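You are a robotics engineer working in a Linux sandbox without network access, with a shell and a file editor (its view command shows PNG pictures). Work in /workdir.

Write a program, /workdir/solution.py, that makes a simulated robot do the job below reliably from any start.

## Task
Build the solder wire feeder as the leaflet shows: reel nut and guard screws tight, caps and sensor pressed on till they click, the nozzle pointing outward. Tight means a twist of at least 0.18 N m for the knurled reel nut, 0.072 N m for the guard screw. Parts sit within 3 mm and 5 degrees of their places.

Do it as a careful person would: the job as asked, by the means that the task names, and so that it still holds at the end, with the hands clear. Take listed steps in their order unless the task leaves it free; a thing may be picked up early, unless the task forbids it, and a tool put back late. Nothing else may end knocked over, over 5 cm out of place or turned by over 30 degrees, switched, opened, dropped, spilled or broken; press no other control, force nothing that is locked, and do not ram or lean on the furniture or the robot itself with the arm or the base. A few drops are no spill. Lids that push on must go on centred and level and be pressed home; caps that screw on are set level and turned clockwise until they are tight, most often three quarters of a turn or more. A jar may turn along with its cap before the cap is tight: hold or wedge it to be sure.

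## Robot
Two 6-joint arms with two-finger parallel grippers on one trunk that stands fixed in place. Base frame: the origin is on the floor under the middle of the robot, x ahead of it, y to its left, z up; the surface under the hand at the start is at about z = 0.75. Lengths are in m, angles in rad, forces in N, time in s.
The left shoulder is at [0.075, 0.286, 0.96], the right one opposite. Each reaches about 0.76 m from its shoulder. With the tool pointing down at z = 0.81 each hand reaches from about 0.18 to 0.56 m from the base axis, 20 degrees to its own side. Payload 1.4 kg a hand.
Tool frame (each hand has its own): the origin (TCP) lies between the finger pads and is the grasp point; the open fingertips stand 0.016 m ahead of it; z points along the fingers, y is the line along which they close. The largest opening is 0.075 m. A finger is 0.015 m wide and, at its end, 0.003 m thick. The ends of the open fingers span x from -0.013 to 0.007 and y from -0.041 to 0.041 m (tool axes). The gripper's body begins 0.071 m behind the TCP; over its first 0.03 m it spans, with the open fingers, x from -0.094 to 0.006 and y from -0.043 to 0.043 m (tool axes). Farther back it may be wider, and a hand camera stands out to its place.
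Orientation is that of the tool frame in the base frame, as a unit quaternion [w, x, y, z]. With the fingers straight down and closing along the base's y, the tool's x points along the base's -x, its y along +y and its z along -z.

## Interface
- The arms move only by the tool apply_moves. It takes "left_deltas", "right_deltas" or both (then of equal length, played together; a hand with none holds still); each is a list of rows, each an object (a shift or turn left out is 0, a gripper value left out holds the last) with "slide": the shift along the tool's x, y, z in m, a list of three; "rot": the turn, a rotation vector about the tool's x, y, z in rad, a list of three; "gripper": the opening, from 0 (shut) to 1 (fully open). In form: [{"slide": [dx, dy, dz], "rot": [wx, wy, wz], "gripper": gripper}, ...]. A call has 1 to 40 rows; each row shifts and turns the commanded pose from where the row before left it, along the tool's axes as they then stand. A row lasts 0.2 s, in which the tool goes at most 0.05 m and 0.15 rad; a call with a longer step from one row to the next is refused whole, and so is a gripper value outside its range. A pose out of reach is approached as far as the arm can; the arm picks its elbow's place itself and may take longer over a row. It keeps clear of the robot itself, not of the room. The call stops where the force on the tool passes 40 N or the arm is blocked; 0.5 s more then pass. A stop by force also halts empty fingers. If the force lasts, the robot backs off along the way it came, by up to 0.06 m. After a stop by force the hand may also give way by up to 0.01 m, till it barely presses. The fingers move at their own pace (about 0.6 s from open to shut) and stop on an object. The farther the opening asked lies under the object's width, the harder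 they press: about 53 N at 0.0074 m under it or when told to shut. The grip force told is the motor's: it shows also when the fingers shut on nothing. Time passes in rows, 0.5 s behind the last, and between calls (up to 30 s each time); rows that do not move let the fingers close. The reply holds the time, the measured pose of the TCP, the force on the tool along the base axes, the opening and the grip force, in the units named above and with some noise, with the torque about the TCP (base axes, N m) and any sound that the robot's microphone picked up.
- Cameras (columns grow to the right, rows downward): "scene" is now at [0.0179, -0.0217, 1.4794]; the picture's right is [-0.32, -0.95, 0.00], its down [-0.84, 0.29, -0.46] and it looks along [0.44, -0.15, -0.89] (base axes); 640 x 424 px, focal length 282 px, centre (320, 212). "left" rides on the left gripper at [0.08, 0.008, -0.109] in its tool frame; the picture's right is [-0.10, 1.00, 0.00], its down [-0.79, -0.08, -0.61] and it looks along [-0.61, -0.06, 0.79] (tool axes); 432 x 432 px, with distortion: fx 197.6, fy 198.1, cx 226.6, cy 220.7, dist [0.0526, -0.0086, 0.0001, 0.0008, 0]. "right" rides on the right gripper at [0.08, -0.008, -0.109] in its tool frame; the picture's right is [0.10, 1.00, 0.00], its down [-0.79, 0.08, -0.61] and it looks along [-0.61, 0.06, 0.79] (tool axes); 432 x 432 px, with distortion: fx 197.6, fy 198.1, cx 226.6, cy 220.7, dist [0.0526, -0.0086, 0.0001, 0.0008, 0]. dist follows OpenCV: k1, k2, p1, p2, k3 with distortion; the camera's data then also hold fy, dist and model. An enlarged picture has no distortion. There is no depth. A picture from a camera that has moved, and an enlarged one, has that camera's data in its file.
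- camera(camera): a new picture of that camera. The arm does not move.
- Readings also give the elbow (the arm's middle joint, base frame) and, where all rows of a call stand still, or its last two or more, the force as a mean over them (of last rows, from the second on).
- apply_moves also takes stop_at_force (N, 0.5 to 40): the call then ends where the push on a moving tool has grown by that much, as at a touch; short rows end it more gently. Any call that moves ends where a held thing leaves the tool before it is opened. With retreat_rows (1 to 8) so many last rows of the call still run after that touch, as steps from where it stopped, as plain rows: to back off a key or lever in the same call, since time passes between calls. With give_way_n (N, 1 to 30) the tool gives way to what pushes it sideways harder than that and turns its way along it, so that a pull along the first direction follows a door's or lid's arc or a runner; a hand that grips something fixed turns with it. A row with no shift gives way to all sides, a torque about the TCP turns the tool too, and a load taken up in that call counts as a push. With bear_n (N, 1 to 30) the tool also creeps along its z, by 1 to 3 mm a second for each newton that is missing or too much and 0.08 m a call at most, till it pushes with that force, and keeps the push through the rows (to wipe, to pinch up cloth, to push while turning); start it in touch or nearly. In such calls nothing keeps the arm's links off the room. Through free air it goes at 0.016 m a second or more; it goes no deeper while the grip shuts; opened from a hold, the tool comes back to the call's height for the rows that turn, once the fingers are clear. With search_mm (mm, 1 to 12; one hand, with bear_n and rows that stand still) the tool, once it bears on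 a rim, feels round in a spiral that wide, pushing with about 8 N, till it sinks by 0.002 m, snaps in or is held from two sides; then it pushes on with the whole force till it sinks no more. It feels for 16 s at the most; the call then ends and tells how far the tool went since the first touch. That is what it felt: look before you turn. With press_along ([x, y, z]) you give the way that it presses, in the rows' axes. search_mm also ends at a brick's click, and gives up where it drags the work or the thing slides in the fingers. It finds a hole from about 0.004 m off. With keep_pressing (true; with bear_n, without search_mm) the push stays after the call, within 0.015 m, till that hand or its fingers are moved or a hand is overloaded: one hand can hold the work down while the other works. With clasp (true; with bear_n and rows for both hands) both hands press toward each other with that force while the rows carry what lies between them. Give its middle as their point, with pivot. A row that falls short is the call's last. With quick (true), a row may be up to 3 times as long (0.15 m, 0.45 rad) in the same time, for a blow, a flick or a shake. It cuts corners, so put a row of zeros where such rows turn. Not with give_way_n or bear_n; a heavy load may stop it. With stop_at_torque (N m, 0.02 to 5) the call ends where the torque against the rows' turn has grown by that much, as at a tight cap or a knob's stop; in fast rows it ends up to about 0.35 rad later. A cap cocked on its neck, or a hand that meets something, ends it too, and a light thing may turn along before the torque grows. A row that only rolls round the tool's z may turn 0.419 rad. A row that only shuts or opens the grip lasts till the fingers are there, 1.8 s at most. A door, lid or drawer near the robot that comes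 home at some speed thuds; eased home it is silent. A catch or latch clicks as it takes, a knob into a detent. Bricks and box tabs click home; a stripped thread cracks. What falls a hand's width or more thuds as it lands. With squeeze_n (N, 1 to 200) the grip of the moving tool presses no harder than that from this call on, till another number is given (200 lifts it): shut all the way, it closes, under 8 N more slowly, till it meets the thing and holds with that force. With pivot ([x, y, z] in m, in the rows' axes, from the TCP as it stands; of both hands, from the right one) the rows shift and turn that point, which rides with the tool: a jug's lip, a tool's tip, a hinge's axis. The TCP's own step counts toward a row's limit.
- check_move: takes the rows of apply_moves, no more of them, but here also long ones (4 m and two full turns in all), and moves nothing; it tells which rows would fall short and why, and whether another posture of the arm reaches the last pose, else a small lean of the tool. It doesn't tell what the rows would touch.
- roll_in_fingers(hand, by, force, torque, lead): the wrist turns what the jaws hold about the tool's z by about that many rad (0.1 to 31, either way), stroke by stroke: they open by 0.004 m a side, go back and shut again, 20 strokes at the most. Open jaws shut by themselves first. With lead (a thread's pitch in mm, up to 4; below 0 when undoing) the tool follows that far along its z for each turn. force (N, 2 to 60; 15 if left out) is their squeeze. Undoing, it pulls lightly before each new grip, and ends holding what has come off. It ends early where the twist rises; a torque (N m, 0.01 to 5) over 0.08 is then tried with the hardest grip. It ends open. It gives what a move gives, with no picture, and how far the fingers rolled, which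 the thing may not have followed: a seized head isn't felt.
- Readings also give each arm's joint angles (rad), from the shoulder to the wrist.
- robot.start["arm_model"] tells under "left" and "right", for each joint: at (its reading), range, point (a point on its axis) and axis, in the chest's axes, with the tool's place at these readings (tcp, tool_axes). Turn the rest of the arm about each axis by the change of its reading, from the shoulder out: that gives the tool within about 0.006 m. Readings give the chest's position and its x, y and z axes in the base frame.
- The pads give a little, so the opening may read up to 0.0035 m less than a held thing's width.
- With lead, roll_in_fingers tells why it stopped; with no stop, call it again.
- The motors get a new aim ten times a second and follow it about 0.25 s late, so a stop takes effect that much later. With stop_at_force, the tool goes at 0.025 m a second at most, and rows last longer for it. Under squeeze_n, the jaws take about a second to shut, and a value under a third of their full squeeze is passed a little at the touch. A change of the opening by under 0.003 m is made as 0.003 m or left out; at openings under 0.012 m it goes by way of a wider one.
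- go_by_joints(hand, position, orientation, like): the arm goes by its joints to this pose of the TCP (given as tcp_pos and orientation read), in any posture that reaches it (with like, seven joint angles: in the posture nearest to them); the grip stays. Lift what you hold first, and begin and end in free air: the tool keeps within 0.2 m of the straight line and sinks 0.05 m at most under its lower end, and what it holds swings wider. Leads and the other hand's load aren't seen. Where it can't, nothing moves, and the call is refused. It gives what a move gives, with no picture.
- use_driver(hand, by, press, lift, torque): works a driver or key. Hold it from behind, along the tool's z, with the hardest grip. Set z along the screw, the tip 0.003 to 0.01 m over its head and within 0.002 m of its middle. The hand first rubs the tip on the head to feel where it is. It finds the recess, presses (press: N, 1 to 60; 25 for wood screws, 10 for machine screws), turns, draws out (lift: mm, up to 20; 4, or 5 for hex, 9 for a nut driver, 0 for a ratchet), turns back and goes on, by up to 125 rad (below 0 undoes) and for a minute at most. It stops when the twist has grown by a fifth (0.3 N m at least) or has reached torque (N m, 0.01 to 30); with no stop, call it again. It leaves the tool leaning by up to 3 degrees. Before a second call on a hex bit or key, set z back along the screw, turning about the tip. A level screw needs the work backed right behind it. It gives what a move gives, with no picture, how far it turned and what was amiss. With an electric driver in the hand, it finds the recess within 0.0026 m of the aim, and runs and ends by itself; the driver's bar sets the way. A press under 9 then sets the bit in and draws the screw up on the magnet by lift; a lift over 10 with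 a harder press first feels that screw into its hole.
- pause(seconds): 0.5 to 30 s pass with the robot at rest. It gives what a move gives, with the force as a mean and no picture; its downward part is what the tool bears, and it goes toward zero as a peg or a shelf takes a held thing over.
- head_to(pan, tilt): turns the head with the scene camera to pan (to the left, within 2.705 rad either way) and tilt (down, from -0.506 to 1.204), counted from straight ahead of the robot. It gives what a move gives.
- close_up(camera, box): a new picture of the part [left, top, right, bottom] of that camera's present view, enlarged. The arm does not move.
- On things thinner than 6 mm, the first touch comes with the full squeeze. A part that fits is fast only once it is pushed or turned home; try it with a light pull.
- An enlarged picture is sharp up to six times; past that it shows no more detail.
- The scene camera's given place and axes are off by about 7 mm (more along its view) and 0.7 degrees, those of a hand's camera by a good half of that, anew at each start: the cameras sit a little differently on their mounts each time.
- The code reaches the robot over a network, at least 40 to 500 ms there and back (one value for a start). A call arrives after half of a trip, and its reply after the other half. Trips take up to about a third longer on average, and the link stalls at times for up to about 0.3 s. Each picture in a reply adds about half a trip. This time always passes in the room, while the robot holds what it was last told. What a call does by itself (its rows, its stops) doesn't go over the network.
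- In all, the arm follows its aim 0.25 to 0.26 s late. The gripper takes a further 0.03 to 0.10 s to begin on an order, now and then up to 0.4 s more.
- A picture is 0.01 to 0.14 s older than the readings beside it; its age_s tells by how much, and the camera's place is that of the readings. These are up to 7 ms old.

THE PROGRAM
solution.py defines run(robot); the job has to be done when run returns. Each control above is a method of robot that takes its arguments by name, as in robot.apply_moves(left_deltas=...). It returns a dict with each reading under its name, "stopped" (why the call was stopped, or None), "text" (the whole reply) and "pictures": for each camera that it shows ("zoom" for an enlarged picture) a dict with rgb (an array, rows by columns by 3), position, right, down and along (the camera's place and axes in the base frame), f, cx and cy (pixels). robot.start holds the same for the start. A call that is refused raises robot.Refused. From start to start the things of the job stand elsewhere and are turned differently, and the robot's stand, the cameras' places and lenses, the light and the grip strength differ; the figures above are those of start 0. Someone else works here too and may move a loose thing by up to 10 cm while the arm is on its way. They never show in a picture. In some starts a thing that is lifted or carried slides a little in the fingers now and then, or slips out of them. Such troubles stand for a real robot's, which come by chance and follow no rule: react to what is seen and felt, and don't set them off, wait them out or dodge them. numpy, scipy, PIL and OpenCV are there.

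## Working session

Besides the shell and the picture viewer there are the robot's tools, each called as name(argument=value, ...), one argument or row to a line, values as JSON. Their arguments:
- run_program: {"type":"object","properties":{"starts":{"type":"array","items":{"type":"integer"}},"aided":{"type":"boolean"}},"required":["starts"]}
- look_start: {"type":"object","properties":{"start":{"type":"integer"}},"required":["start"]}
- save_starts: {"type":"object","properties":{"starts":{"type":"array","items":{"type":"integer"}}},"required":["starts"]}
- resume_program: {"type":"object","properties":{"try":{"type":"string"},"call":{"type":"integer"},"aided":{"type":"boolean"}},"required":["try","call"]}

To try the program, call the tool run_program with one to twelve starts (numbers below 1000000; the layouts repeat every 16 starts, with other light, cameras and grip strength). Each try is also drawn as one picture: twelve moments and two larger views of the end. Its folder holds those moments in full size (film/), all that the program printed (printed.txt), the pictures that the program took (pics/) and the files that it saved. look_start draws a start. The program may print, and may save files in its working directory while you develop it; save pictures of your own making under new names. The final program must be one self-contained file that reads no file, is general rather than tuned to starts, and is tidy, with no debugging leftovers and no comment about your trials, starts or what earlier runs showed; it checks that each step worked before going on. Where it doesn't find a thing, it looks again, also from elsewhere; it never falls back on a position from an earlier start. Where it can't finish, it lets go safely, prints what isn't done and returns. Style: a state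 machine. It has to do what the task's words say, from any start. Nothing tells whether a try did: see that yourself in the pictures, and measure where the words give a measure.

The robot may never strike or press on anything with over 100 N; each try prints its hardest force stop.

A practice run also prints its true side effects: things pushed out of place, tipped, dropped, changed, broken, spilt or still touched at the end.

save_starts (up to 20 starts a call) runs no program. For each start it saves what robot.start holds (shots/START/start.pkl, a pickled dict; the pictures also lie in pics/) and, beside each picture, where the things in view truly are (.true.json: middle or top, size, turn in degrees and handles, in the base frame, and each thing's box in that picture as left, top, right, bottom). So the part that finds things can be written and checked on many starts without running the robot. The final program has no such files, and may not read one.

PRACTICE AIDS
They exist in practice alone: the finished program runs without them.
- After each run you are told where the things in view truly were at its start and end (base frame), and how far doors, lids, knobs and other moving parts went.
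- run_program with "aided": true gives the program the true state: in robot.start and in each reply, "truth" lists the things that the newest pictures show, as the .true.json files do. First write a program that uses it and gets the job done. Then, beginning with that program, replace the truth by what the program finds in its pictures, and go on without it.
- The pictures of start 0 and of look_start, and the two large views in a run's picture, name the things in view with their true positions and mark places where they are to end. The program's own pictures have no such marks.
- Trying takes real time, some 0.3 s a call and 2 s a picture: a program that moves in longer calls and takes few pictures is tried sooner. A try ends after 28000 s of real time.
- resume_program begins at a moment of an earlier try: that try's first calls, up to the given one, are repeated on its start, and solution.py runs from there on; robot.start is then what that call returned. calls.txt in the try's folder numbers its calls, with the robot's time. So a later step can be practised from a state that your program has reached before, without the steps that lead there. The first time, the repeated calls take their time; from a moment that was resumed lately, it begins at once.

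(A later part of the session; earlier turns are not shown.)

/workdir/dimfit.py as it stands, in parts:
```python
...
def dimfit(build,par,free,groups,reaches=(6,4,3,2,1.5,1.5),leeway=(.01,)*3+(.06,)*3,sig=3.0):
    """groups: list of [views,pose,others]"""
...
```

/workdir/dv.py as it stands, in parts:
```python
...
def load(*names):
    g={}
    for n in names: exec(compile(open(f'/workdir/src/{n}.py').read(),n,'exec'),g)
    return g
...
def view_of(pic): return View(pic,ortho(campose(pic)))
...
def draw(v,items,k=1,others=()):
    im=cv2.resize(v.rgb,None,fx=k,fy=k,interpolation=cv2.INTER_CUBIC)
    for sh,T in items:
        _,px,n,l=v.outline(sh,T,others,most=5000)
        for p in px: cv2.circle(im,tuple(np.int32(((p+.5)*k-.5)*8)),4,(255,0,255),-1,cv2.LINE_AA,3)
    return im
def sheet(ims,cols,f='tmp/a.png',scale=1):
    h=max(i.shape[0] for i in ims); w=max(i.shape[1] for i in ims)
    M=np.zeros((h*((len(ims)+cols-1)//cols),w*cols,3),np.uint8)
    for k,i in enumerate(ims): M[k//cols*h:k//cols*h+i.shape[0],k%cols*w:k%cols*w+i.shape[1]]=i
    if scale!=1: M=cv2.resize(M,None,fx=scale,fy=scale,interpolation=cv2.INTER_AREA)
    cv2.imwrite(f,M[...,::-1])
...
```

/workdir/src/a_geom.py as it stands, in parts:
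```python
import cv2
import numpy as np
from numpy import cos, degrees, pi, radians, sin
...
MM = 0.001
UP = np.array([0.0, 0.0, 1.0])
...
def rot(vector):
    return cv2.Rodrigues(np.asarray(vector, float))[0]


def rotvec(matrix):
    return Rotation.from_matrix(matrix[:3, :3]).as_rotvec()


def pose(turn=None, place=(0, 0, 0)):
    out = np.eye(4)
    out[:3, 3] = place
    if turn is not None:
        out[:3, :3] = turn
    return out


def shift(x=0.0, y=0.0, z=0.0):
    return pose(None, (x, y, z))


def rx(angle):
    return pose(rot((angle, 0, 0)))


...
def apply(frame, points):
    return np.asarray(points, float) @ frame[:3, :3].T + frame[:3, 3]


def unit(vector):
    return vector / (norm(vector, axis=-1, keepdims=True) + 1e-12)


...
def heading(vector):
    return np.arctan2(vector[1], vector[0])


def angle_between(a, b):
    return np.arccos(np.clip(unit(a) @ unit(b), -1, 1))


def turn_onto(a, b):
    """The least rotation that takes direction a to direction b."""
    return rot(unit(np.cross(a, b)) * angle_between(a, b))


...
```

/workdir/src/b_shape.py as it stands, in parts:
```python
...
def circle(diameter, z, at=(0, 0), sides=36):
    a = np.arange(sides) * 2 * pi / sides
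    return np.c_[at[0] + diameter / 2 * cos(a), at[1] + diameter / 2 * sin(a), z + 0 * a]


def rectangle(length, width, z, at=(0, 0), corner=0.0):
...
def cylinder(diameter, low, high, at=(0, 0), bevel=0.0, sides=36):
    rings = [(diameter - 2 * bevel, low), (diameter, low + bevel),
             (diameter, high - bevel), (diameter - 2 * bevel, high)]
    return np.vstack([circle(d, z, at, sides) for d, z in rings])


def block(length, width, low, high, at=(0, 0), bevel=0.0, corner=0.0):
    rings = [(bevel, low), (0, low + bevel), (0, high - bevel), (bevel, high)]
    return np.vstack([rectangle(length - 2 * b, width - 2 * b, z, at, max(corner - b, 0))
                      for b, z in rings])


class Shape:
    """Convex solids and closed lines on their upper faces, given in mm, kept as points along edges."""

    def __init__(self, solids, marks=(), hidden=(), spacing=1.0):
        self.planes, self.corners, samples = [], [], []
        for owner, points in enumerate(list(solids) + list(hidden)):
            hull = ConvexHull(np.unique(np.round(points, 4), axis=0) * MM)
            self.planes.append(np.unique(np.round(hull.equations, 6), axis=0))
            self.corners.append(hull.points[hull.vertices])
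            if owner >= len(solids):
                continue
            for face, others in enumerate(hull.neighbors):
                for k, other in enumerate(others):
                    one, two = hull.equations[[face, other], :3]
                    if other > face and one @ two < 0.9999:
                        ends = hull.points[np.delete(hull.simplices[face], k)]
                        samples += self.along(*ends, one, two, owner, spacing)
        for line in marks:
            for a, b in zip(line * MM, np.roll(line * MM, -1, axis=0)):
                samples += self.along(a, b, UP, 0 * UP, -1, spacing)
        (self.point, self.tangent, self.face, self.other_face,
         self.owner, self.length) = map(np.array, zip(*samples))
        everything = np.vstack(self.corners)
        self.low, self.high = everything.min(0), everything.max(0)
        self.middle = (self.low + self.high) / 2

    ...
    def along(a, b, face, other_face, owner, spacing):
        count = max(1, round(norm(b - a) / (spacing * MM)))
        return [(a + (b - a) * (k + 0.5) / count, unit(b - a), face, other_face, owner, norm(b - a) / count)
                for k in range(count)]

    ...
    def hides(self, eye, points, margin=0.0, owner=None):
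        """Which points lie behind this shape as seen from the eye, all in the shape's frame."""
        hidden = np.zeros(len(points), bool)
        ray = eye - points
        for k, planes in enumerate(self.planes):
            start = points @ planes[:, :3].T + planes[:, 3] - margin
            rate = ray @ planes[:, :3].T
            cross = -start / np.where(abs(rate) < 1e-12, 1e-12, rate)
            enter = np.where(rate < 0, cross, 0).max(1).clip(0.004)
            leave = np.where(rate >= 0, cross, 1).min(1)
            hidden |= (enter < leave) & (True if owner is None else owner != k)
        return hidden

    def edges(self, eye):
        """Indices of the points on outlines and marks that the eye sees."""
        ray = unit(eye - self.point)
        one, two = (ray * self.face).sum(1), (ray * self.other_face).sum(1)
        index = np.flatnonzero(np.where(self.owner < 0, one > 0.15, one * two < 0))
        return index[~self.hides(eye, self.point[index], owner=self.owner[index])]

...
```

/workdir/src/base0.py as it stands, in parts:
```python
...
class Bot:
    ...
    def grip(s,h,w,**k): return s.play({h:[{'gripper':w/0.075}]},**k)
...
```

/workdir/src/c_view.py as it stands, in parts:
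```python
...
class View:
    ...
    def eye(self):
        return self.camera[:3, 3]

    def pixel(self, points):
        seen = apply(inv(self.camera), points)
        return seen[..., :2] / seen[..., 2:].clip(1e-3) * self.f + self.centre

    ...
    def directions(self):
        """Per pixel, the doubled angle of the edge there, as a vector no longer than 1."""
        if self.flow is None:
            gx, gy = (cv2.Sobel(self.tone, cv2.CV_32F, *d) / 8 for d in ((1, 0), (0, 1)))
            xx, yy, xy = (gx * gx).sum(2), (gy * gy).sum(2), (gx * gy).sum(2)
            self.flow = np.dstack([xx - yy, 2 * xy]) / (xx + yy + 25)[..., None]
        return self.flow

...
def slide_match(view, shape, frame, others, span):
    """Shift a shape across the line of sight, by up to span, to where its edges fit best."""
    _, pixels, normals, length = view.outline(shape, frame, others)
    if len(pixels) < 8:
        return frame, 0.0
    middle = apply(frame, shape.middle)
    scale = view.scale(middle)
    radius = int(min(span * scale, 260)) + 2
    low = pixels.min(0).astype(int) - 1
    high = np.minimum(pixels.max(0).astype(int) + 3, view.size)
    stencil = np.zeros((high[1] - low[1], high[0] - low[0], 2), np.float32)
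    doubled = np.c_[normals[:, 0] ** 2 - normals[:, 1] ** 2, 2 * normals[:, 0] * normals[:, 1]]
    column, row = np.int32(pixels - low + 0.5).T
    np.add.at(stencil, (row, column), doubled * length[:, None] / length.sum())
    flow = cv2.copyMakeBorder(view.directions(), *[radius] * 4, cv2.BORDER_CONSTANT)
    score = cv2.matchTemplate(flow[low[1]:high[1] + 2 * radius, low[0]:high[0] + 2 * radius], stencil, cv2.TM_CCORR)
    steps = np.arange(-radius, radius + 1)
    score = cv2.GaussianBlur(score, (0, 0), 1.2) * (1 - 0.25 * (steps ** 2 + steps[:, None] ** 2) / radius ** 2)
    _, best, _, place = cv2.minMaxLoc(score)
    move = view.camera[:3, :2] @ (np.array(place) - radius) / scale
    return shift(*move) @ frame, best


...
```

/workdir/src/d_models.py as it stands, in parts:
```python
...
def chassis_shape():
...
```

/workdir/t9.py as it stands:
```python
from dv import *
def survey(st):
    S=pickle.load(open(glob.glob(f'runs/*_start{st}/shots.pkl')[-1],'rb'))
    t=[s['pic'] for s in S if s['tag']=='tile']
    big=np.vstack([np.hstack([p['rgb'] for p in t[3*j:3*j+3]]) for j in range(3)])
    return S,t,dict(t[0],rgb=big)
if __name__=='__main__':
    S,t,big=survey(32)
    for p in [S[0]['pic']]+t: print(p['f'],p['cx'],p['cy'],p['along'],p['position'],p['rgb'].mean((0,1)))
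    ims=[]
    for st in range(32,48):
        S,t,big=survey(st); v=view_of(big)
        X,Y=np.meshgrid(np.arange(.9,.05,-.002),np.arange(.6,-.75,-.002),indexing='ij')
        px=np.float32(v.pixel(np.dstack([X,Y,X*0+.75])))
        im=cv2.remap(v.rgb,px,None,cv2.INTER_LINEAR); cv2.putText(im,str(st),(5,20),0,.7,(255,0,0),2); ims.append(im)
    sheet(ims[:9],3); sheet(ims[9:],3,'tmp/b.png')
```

View /workdir/tmp/a.png

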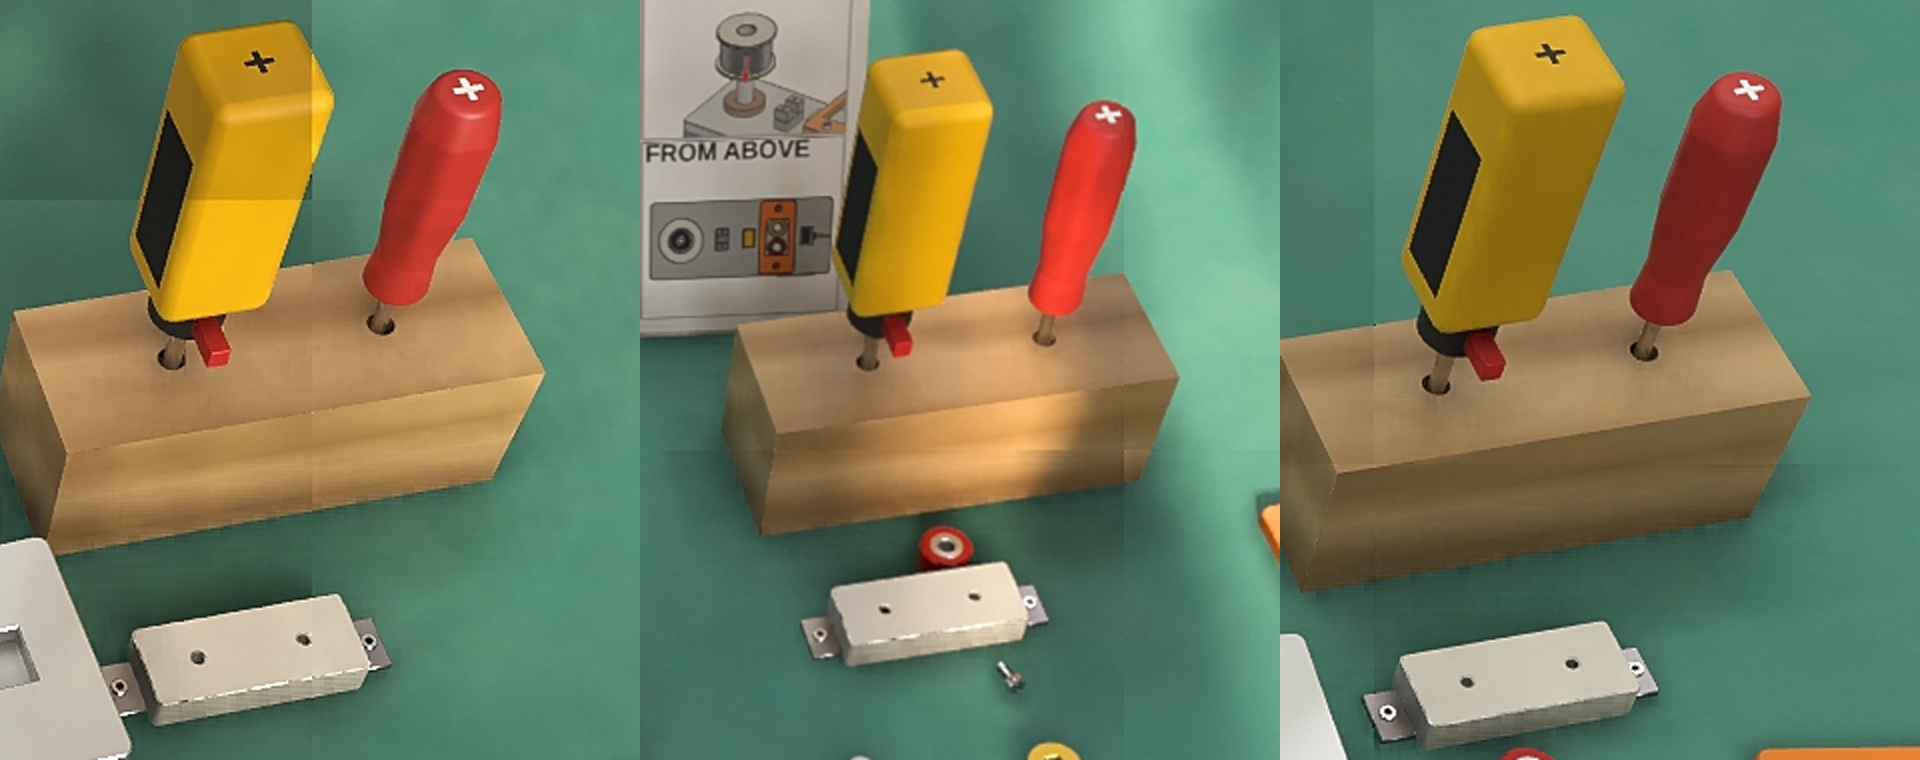

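```bash
cd /workdir; cat > t10.py <<'EOF'
from t9 import *
from dimfit import dimfit
CH=chassis_shape()
DR={32:(.514,-.37),33:(.664,-.42),34:(.514,-.32),36:(.564,-.42),39:(.664,-.32),44:(.614,-.42),45:(.514,-.37),47:(.564,-.27),43:(.514,-.37)}
def rack(l,w,h,oy,dw,d0,d1,ry_,rd,r1,hx,hy,hl,hw,hh,el,ew):
    return Shape([block(l,w,0,h,(0,oy)),block(dw,dw,d0,d1,(0,0),4,6),cylinder(rd,h+60,r1,(0,ry_),5,16),block(hl,hw,0,hh,(hx,hy),1.5),block(el,ew,0,2,(hx,hy))],spacing=2)
par=dict(l=62,w=190,h=74,oy=-38,dw=38,d0=112,d1=226,ry_=-83,rd=28,r1=206,hx=-94,hy=0,hl=32,hw=84,hh=22,el=22,ew=114)
G=[]
for st,(x,y) in DR.items():
    S,t,big=survey(st); v=view_of(big); T,_=slide_match(v,rack(**par),shift(x,y,.75),(),.02); G.append([[v],T,()])
par=dimfit(rack,par,[k for k in par if k not in('d1','ry_')],G,(10,8,6,4,3,2,1.5),leeway=(.01,.01,.004,.01,.01,.02),sig=5)
ims=[]
for g in G[2:5]:
    v=g[0][0]; u=np.int32(v.pixel(apply(g[1],(-.02,-.04,.08)))); ims.append(draw(v,[(rack(**par),g[1])])[max(u[1]-190,0):u[1]+190,u[0]-190:u[0]+190])
sheet(ims,3,scale=1.5)
for g,d in zip(G,DR.values()): print((g[1][:3,3]-(*d,.75))*1000,degrees(rotvec(g[1])))
EOF
export OMP_NUM_THREADS=1 OPENBLAS_NUM_THREADS=1; python t10.py
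```

```text
l=70.62(0.17) w=191.62(0.20) h=70.70(0.19) oy=-42.41(0.21) dw=41.98(0.08) d0=117.38(0.19) rd=29.72(0.14) r1=196.67(0.20) hx=-98.52(0.20) hy=-5.21(0.26) hl=24.40(0.27) hw=82.59(0.29) hh=21.56(0.39) el=18.33(0.41) ew=106.27(0.37) inl 0.87
[ 9.21 -7.82 -4.52] [ 0.09 -0.42 -0.42]
[  5.93   4.85 -19.91] [0.34 0.68 0.6 ]
[7.22 7.87 1.79] [-0.06 -0.09  0.28]
[2.9  2.64 5.77] [0.07 0.12 0.63]
[10.34 -6.53 -0.81] [ 0.55 -0.51 -0.12]
[ 10.83   7.7  -13.27] [0.45 0.04 0.73]
[ -1.6  -10.06  10.53] [-0.29 -0.26  0.03]
[12.94 -5.96 14.76] [-0.14 -0.49  0.01]
[  4.18 -16.21   2.91] [-0.21  0.1  -0.03]
```

View /workdir/tmp/a.png

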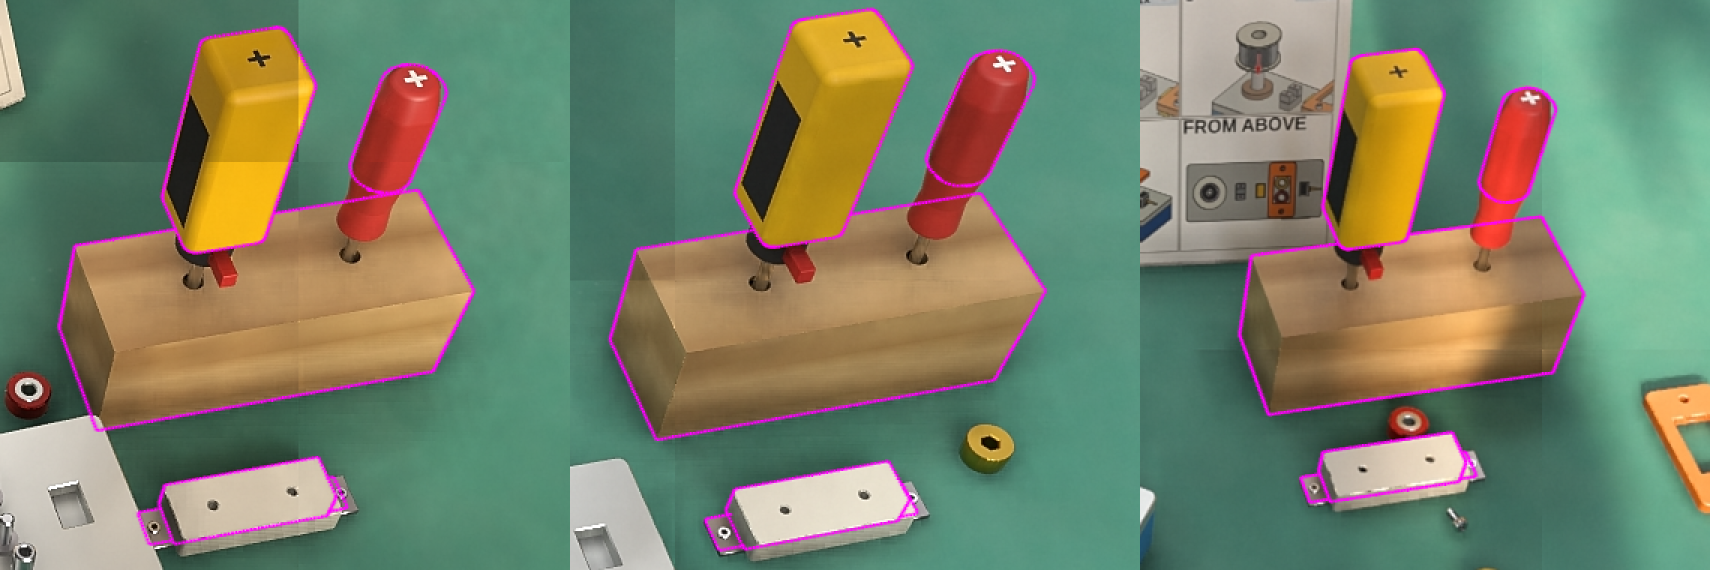

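```bash
cd /workdir; sed -i 's/^par=dict(l=62.*/par=dict(l=70,w=192,h=70,oy=-42,dw=42,d0=117,d1=226,ry_=-83,rd=29,r1=197,hx=-101,hy=-7,hl=30,hw=82,hh=22,el=20,ew=110)/; s/cylinder(rd,h+60,r1/cylinder(rd,h+22,r1/' t10.py; export OMP_NUM_THREADS=1 OPENBLAS_NUM_THREADS=1; python t10.py | head -1
```

```text
l=70.42(0.18) w=191.29(0.21) h=70.91(0.18) oy=-41.60(0.20) dw=41.83(0.08) d0=117.09(0.20) rd=28.98(0.16) r1=196.62(0.21) hx=-100.62(0.19) hy=-7.12(0.24) hl=35.28(0.25) hw=83.64(0.32) hh=16.32(0.36) el=22.17(0.35) ew=111.29(0.25) inl 0.84
```

View /workdir/tmp/a.png

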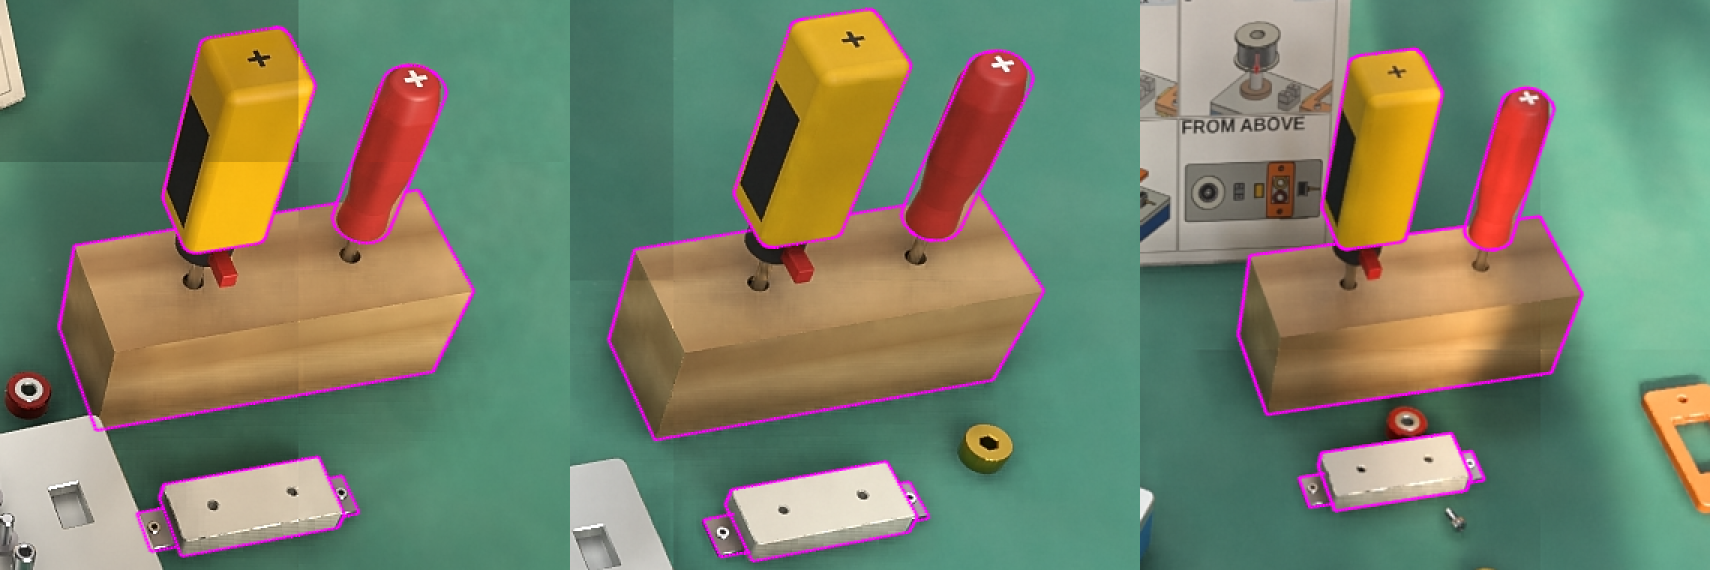

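```bash
cd /workdir; python - <<'EOF'
s=open('src/a_geom.py').read()
old=s[s.index('def rx(angle):'):s.index('def unit(vector)')]
new='''def about(axis, angle):
    """A turn about axis 0, 1 or 2; an array of angles gives a stack of poses."""
    out = np.zeros(np.shape(angle) + (4, 4)) + np.eye(4)
    i, j = (axis + 1) % 3, (axis + 2) % 3
    out[..., i, i] = out[..., j, j] = cos(angle)
    out[..., j, i], out[..., i, j] = sin(angle), -sin(angle)
    return out


rx, ry, rz = (partial(about, axis) for axis in range(3))


def apply(frame, points):
    """Points carried by a pose, or by each of a stack of poses."""
    points = np.asarray(points, float)
    place = frame[..., :3, 3] if points.ndim == 1 or frame.ndim == 2 else frame[..., None, :3, 3]
    return points @ frame[..., :3, :3].swapaxes(-1, -2) + place


def turned(frame, turn, point):
    """A pose turned about a point."""
    return shift(*point) @ turn @ shift(*-np.asarray(point)) @ frame


'''
s=s.replace(old,new).replace('import cv2\n','from functools import partial\n\nimport cv2\n')
s=s.replace("    return np.arctan2(vector[1], vector[0])","    return np.arctan2(vector[..., 1], vector[..., 0])")
s=s.replace('''    return rot(unit(np.cross(a, b)) * angle_between(a, b))''','''    axis = np.cross(a, b)
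    return rot((unit(axis) if axis.any() else unit(np.cross(a, (1, 0, 0)))) * angle_between(a, b))''')
open('src/a_geom.py','w').write(s)
s=open('src/b_shape.py').read()
s=s.replace('''            for a, b in zip(line * MM, np.roll(line * MM, -1, axis=0)):
                samples += self.along(a, b, UP, 0 * UP, -1, spacing)''','''            following = np.roll(line, -1, axis=0)
            face = unit(np.cross(line, following).sum(0))
            for a, b in zip(line * MM, following * MM):
                samples += self.along(a, b, face, 0 * face, -1, spacing)''')
s=s.replace('Convex solids and closed lines on their upper faces, given in mm, kept as points along edges.','Convex solids and anticlockwise lines on their faces, given in mm, kept as points along edges.')
s=s.replace('''        everything = np.vstack(self.corners)
        self.low, self.high = everything.min(0), everything.max(0)
''','''        self.cloud = np.vstack(self.corners)
        self.low, self.high = self.cloud.min(0), self.cloud.max(0)
        self.radius = norm(self.high - self.low) / 2
''')
s=s.replace('''        hidden = np.zeros(len(points), bool)
        ray = eye - points
''','''        hidden = np.zeros(len(points), bool)
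        ray = eye - points
        if not (norm(np.cross(unit(ray), self.middle - points), axis=1) < self.radius + 2 * margin).any():
            return hidden
''')
open('src/b_shape.py','w').write(s)
s=open('src/c_view.py').read()
s=s.replace('''    flow = cv2.copyMakeBorder(view.directions(), *[radius] * 4, cv2.BORDER_CONSTANT)
    score = cv2.matchTemplate(flow[low[1]:high[1] + 2 * radius, low[0]:high[0] + 2 * radius], stencil, cv2.TM_CCORR)
''','''    flow = cv2.warpAffine(view.directions(), np.c_[np.eye(2), radius - low], (high - low + 2 * radius).tolist(),
                          flags=cv2.INTER_NEAREST)
    score = cv2.matchTemplate(flow, stencil, cv2.TM_CCORR)
''')
open('src/c_view.py','w').write(s)
s=open('src/d_models.py').read()
s+='''

def ring_shape(diameter, height, bevel, *rims):
    marks = [circle(rim, height) for rim in rims] + [circle(rim, 0)[::-1] for rim in rims]
    return Shape([cylinder(diameter, 0, height, bevel=bevel)], marks)


def along_x(points, z):
    """Points given about the z axis, laid along a level axis at that height."""
    return apply(shift(0, 0, z) @ ry(pi / 2), points)


CHASSIS = chassis_shape()
TOOL_STAND = Shape([block(70, 191, 0, 71, (0, -42)), block(42, 42, 117, 226, (0, 0), 4, 6),
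                    cylinder(29, 95, 197, (0, -83), 5, 16), block(33, 83, 0, 20, (-100, -7), 1.5),
                    block(22, 111, 0, 2, (-100, -7))], spacing=2.5)


class Kind:
    """A kind of part, upright on its origin.

    colour: typical log ratios of green to red, green to blue and brightness, against the bench's.
    folds: in how many turned places it looks and works the same.
    grip: width along x and along y (one number if round) and the height of the pads' aim.
    rests: which of its axes may point up when it lies about."""

    def __init__(self, name, shape, colour, folds, grip, rests=(UP,)):
        self.name, self.shape, self.colour, self.folds = name, shape, np.array(colour), folds
        self.widths, self.tips = np.array(grip[:-1]) * MM, grip[-1] * MM
        self.rests = [self.resting(np.array(up, float)) for up in rests]

    def resting(self, up):
        frame = pose(turn_onto(unit(up), UP)) @ shift(*-self.shape.middle)
        return shift(0, 0, -apply(frame, self.shape.cloud)[:, 2].min()) @ frame


ROUND = 24
SIDE, EDGE = (1, 0, 0), (0, 1, 0)
DISC = Kind("brake disc", ring_shape(40, 8, 0.4, 18), (0, 0, 0), ROUND, (40, 1.8))
COLLAR = Kind("collar", ring_shape(32, 10, 0.6, 18), (0, 0, 0), ROUND, (32, 2.2))
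NUT = Kind("reel nut", ring_shape(28, 15, 1, 9.6), (0, 0, 0), ROUND, (28, 4))
PINCH_ROLLER = Kind("pinch roller", ring_shape(24, 12, 0.8, 9, 14.7), (0, 0, 0), ROUND, (24, 2.5))
DRIVE_ROLLER = Kind("drive roller", Shape([cylinder(24, 0, 12, bevel=0.3)],
                                          [circle(12, 12, sides=6), circle(23.6, 12), circle(12, 0, sides=6)[::-1]]),
                    (0, 0, 0), 6, (24, 2.5))
REEL = Kind("reel", Shape([cylinder(56, 0, 2, bevel=0.3), cylinder(56, 34, 36, bevel=0.3), cylinder(47.5, 2, 34)],
                          [circle(18.2, 36), circle(18.2, 0)[::-1]]), (0, 0, 0), ROUND, (56, 14))
CAP = Kind("roller cap", Shape([np.vstack([circle(12.4, 0), circle(13, 0.3), circle(13, 8.8), circle(10.6, 10)])],
                               [circle(10.6, 10)], spacing=0.7), (0, 0, 0), ROUND, (13, 2.5))
INLET = Kind("inlet guide", Shape([block(14, 22, 0, 28, bevel=0.6)]), (0, 0, 0), 2, (14, 22, 14))
NOZZLE = Kind("nozzle", Shape([block(14, 22, 0, 28, bevel=0.6),
                               along_x(np.vstack([circle(5, 10, sides=16), circle(2.4, 30, sides=16)]), 19.5)],
                              hidden=[along_x(cylinder(9, 7, 10, sides=6), 19.5)]), (0, 0, 0), 1, (0, 22, 14))
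SENSOR = Kind("sensor", Shape([block(16, 28, 0, 11.8, bevel=0.6)] +
                              [block(16, 10, 11.8, 22, (0, y), 0.6) for y in (9, -9)]),
              (0, 0, 0), 2, (16, 28, 6), (SIDE, UP))
GUARD = Kind("guard", Shape([block(46, 92, 3.5, 8, bevel=0.5, corner=5)],
                            [rectangle(26, 44, 8)] + [circle(5.6, 8, (0, y)) for y in (36, -36)]),
             (0, 0, 0), 2, (46, 0, 2))
SCREW = Kind("guard screw", Shape([np.vstack([circle(8.6, 12), circle(8.6, 15), circle(6.6, 16)]),
                                   cylinder(4, 0, 12, bevel=0.4)], spacing=0.5),
             (0, 0, 0), ROUND, (8.6, 13), [(1, 0, 0.2)])
KINDS = DISC, COLLAR, NUT, PINCH_ROLLER, DRIVE_ROLLER, REEL, CAP, INLET, NOZZLE, SENSOR, GUARD, SCREW
'''
open('src/d_models.py','w').write(s)
EOF
cat > truth.py <<'EOF'
import json,glob,re,os,pickle
NAMES={'brake disc':'brake disc','solder wire reel':'reel','reel collar':'collar','drive roller':'drive roller','pinch roller':'pinch roller','inlet guide':'inlet guide','outlet nozzle':'nozzle','roller guard':'guard','knurled reel nut':'reel nut','roller cap':'roller cap','wire sensor':'sensor','guard screw':'guard screw','feeder chassis':'chassis','electric cross screwdriver':'driver'}
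def truth(k):
    out=[]
    for f in glob.glob(f'/workdir/shots/{k%16}/pics/*.true.json'):
        for t in json.load(open(f))['things']:
            if t['name'] in NAMES and not any(o[0]==NAMES[t['name']] and abs(o[1][0]-t['centre'][0])+abs(o[1][1]-t['centre'][1])<.005 for o in out): out.append((NAMES[t['name']],t['centre'],t['yaw']))
    return out
if __name__=='__main__':
    for k in range(16):
        t=truth(k); print(k,len(t),[ (o[1][:2]) for o in t if o[0]=='guard screw'],len([o for o in t if o[0]=='roller cap']))
EOF
python truth.py
cat > t11.py <<'EOF'
from t9 import *
def stitched(st):
    S,t,big=survey(st); full=S[0]['pic']['rgb'].astype(np.float32); rows=[]
    for j in range(3):
        row=[]
        for i in range(3):
            tile=t[3*j+i]['rgb'].astype(np.float32); ref=full[70+106*j:176+106*j,80+160*i:240+160*i]
            small=cv2.resize(tile,(160,106),interpolation=cv2.INTER_AREA)
            g=np.median((ref+4)/(small+4),axis=(0,1)); row.append((tile*g).clip(0,255).astype(np.uint8))
        rows.append(np.hstack(row))
    return view_of(S[0]['pic']),view_of(dict(big,rgb=np.vstack(rows)))
def chroma(v):
    l=np.log(cv2.GaussianBlur(v.rgb.astype(np.float32),(0,0),1.0)+8)
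    return l[...,1]-l[...,0],l[...,1]-l[...,2],l.mean(2)
if __name__=='__main__':
    ims=[]
    for st in range(32,48):
        f,v=stitched(st); a,b,L=chroma(v); k=(a>.15)&(b>0)&(b<.6)
        print(st,np.percentile(a[k],[1,5,50,95]),np.percentile(b[k],[1,5,50,95,99]))
        if st in(32,42,45,40):
            u=np.int32(v.pixel([.4,-.15,.75])); sl=np.s_[max(u[1]-250,0):u[1]+250,u[0]-500:u[0]+500]
            ims+=[v.rgb[sl],cv2.cvtColor(np.uint8((a[sl]*300+60).clip(0,255)),cv2.COLOR_GRAY2RGB)]
    sheet(ims,2)
EOF
export OMP_NUM_THREADS=1 OPENBLAS_NUM_THREADS=1; python t11.py
```

```text
0 15 [[0.338, -0.341]] 2
1 13 [[0.422, -0.348]] 1
2 16 [[0.277, -0.039], [0.377, -0.523]] 2
3 16 [[0.224, -0.17], [0.413, 0.051]] 2
4 14 [[0.581, -0.144]] 1
5 14 [] 2
6 16 [[0.469, -0.487], [0.562, -0.451]] 2
7 15 [[0.471, -0.222], [0.527, -0.354]] 2
8 13 [] 2
9 15 [[0.326, -0.295]] 2
10 16 [[0.356, -0.435], [0.349, -0.262]] 2
11 15 [[0.286, -0.367]] 2
12 15 [[0.375, -0.547]] 2
13 16 [[0.374, 0.018], [0.314, -0.371]] 2
14 14 [] 2
15 15 [[0.577, -0.14], [0.413, -0.4]] 2
32 [0.31 0.4  0.45 0.51] [0.15 0.17 0.19 0.27 0.29]
33 [0.15 0.18 0.54 0.58] [0.06 0.08 0.11 0.13 0.16]
34 [0.3  0.37 0.43 0.49] [0.14 0.15 0.19 0.24 0.26]
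35 [0.32 0.4  0.45 0.49] [0.13 0.14 0.16 0.2  0.22]
36 [0.28 0.43 0.48 0.52] [0.12 0.12 0.14 0.15 0.16]
37 [0.28 0.34 0.39 0.45] [0.12 0.13 0.16 0.2  0.23]
38 [0.16 0.25 0.51 0.55] [0.07 0.11 0.13 0.15 0.16]
39 [0.27 0.4  0.47 0.51] [0.11 0.12 0.13 0.18 0.19]
40 [0.27 0.5  0.55 0.59] [0.06 0.09 0.1  0.11 0.13]
41 [0.27 0.41 0.46 0.49] [0.17 0.18 0.19 0.2  0.21]
42 [0.27 0.36 0.42 0.47] [0.12 0.14 0.16 0.21 0.22]
43 [0.32 0.46 0.51 0.55] [0.1  0.11 0.13 0.14 0.15]
44 [0.28 0.44 0.48 0.52] [0.12 0.13 0.14 0.16 0.17]
45 [0.28 0.4  0.45 0.5 ] [0.12 0.13 0.15 0.17 0.2 ]
46 [0.27 0.42 0.46 0.5 ] [0.08 0.09 0.09 0.11 0.13]
47 [0.27 0.46 0.51 0.54] [0.07 0.08 0.09 0.1  0.12]
```

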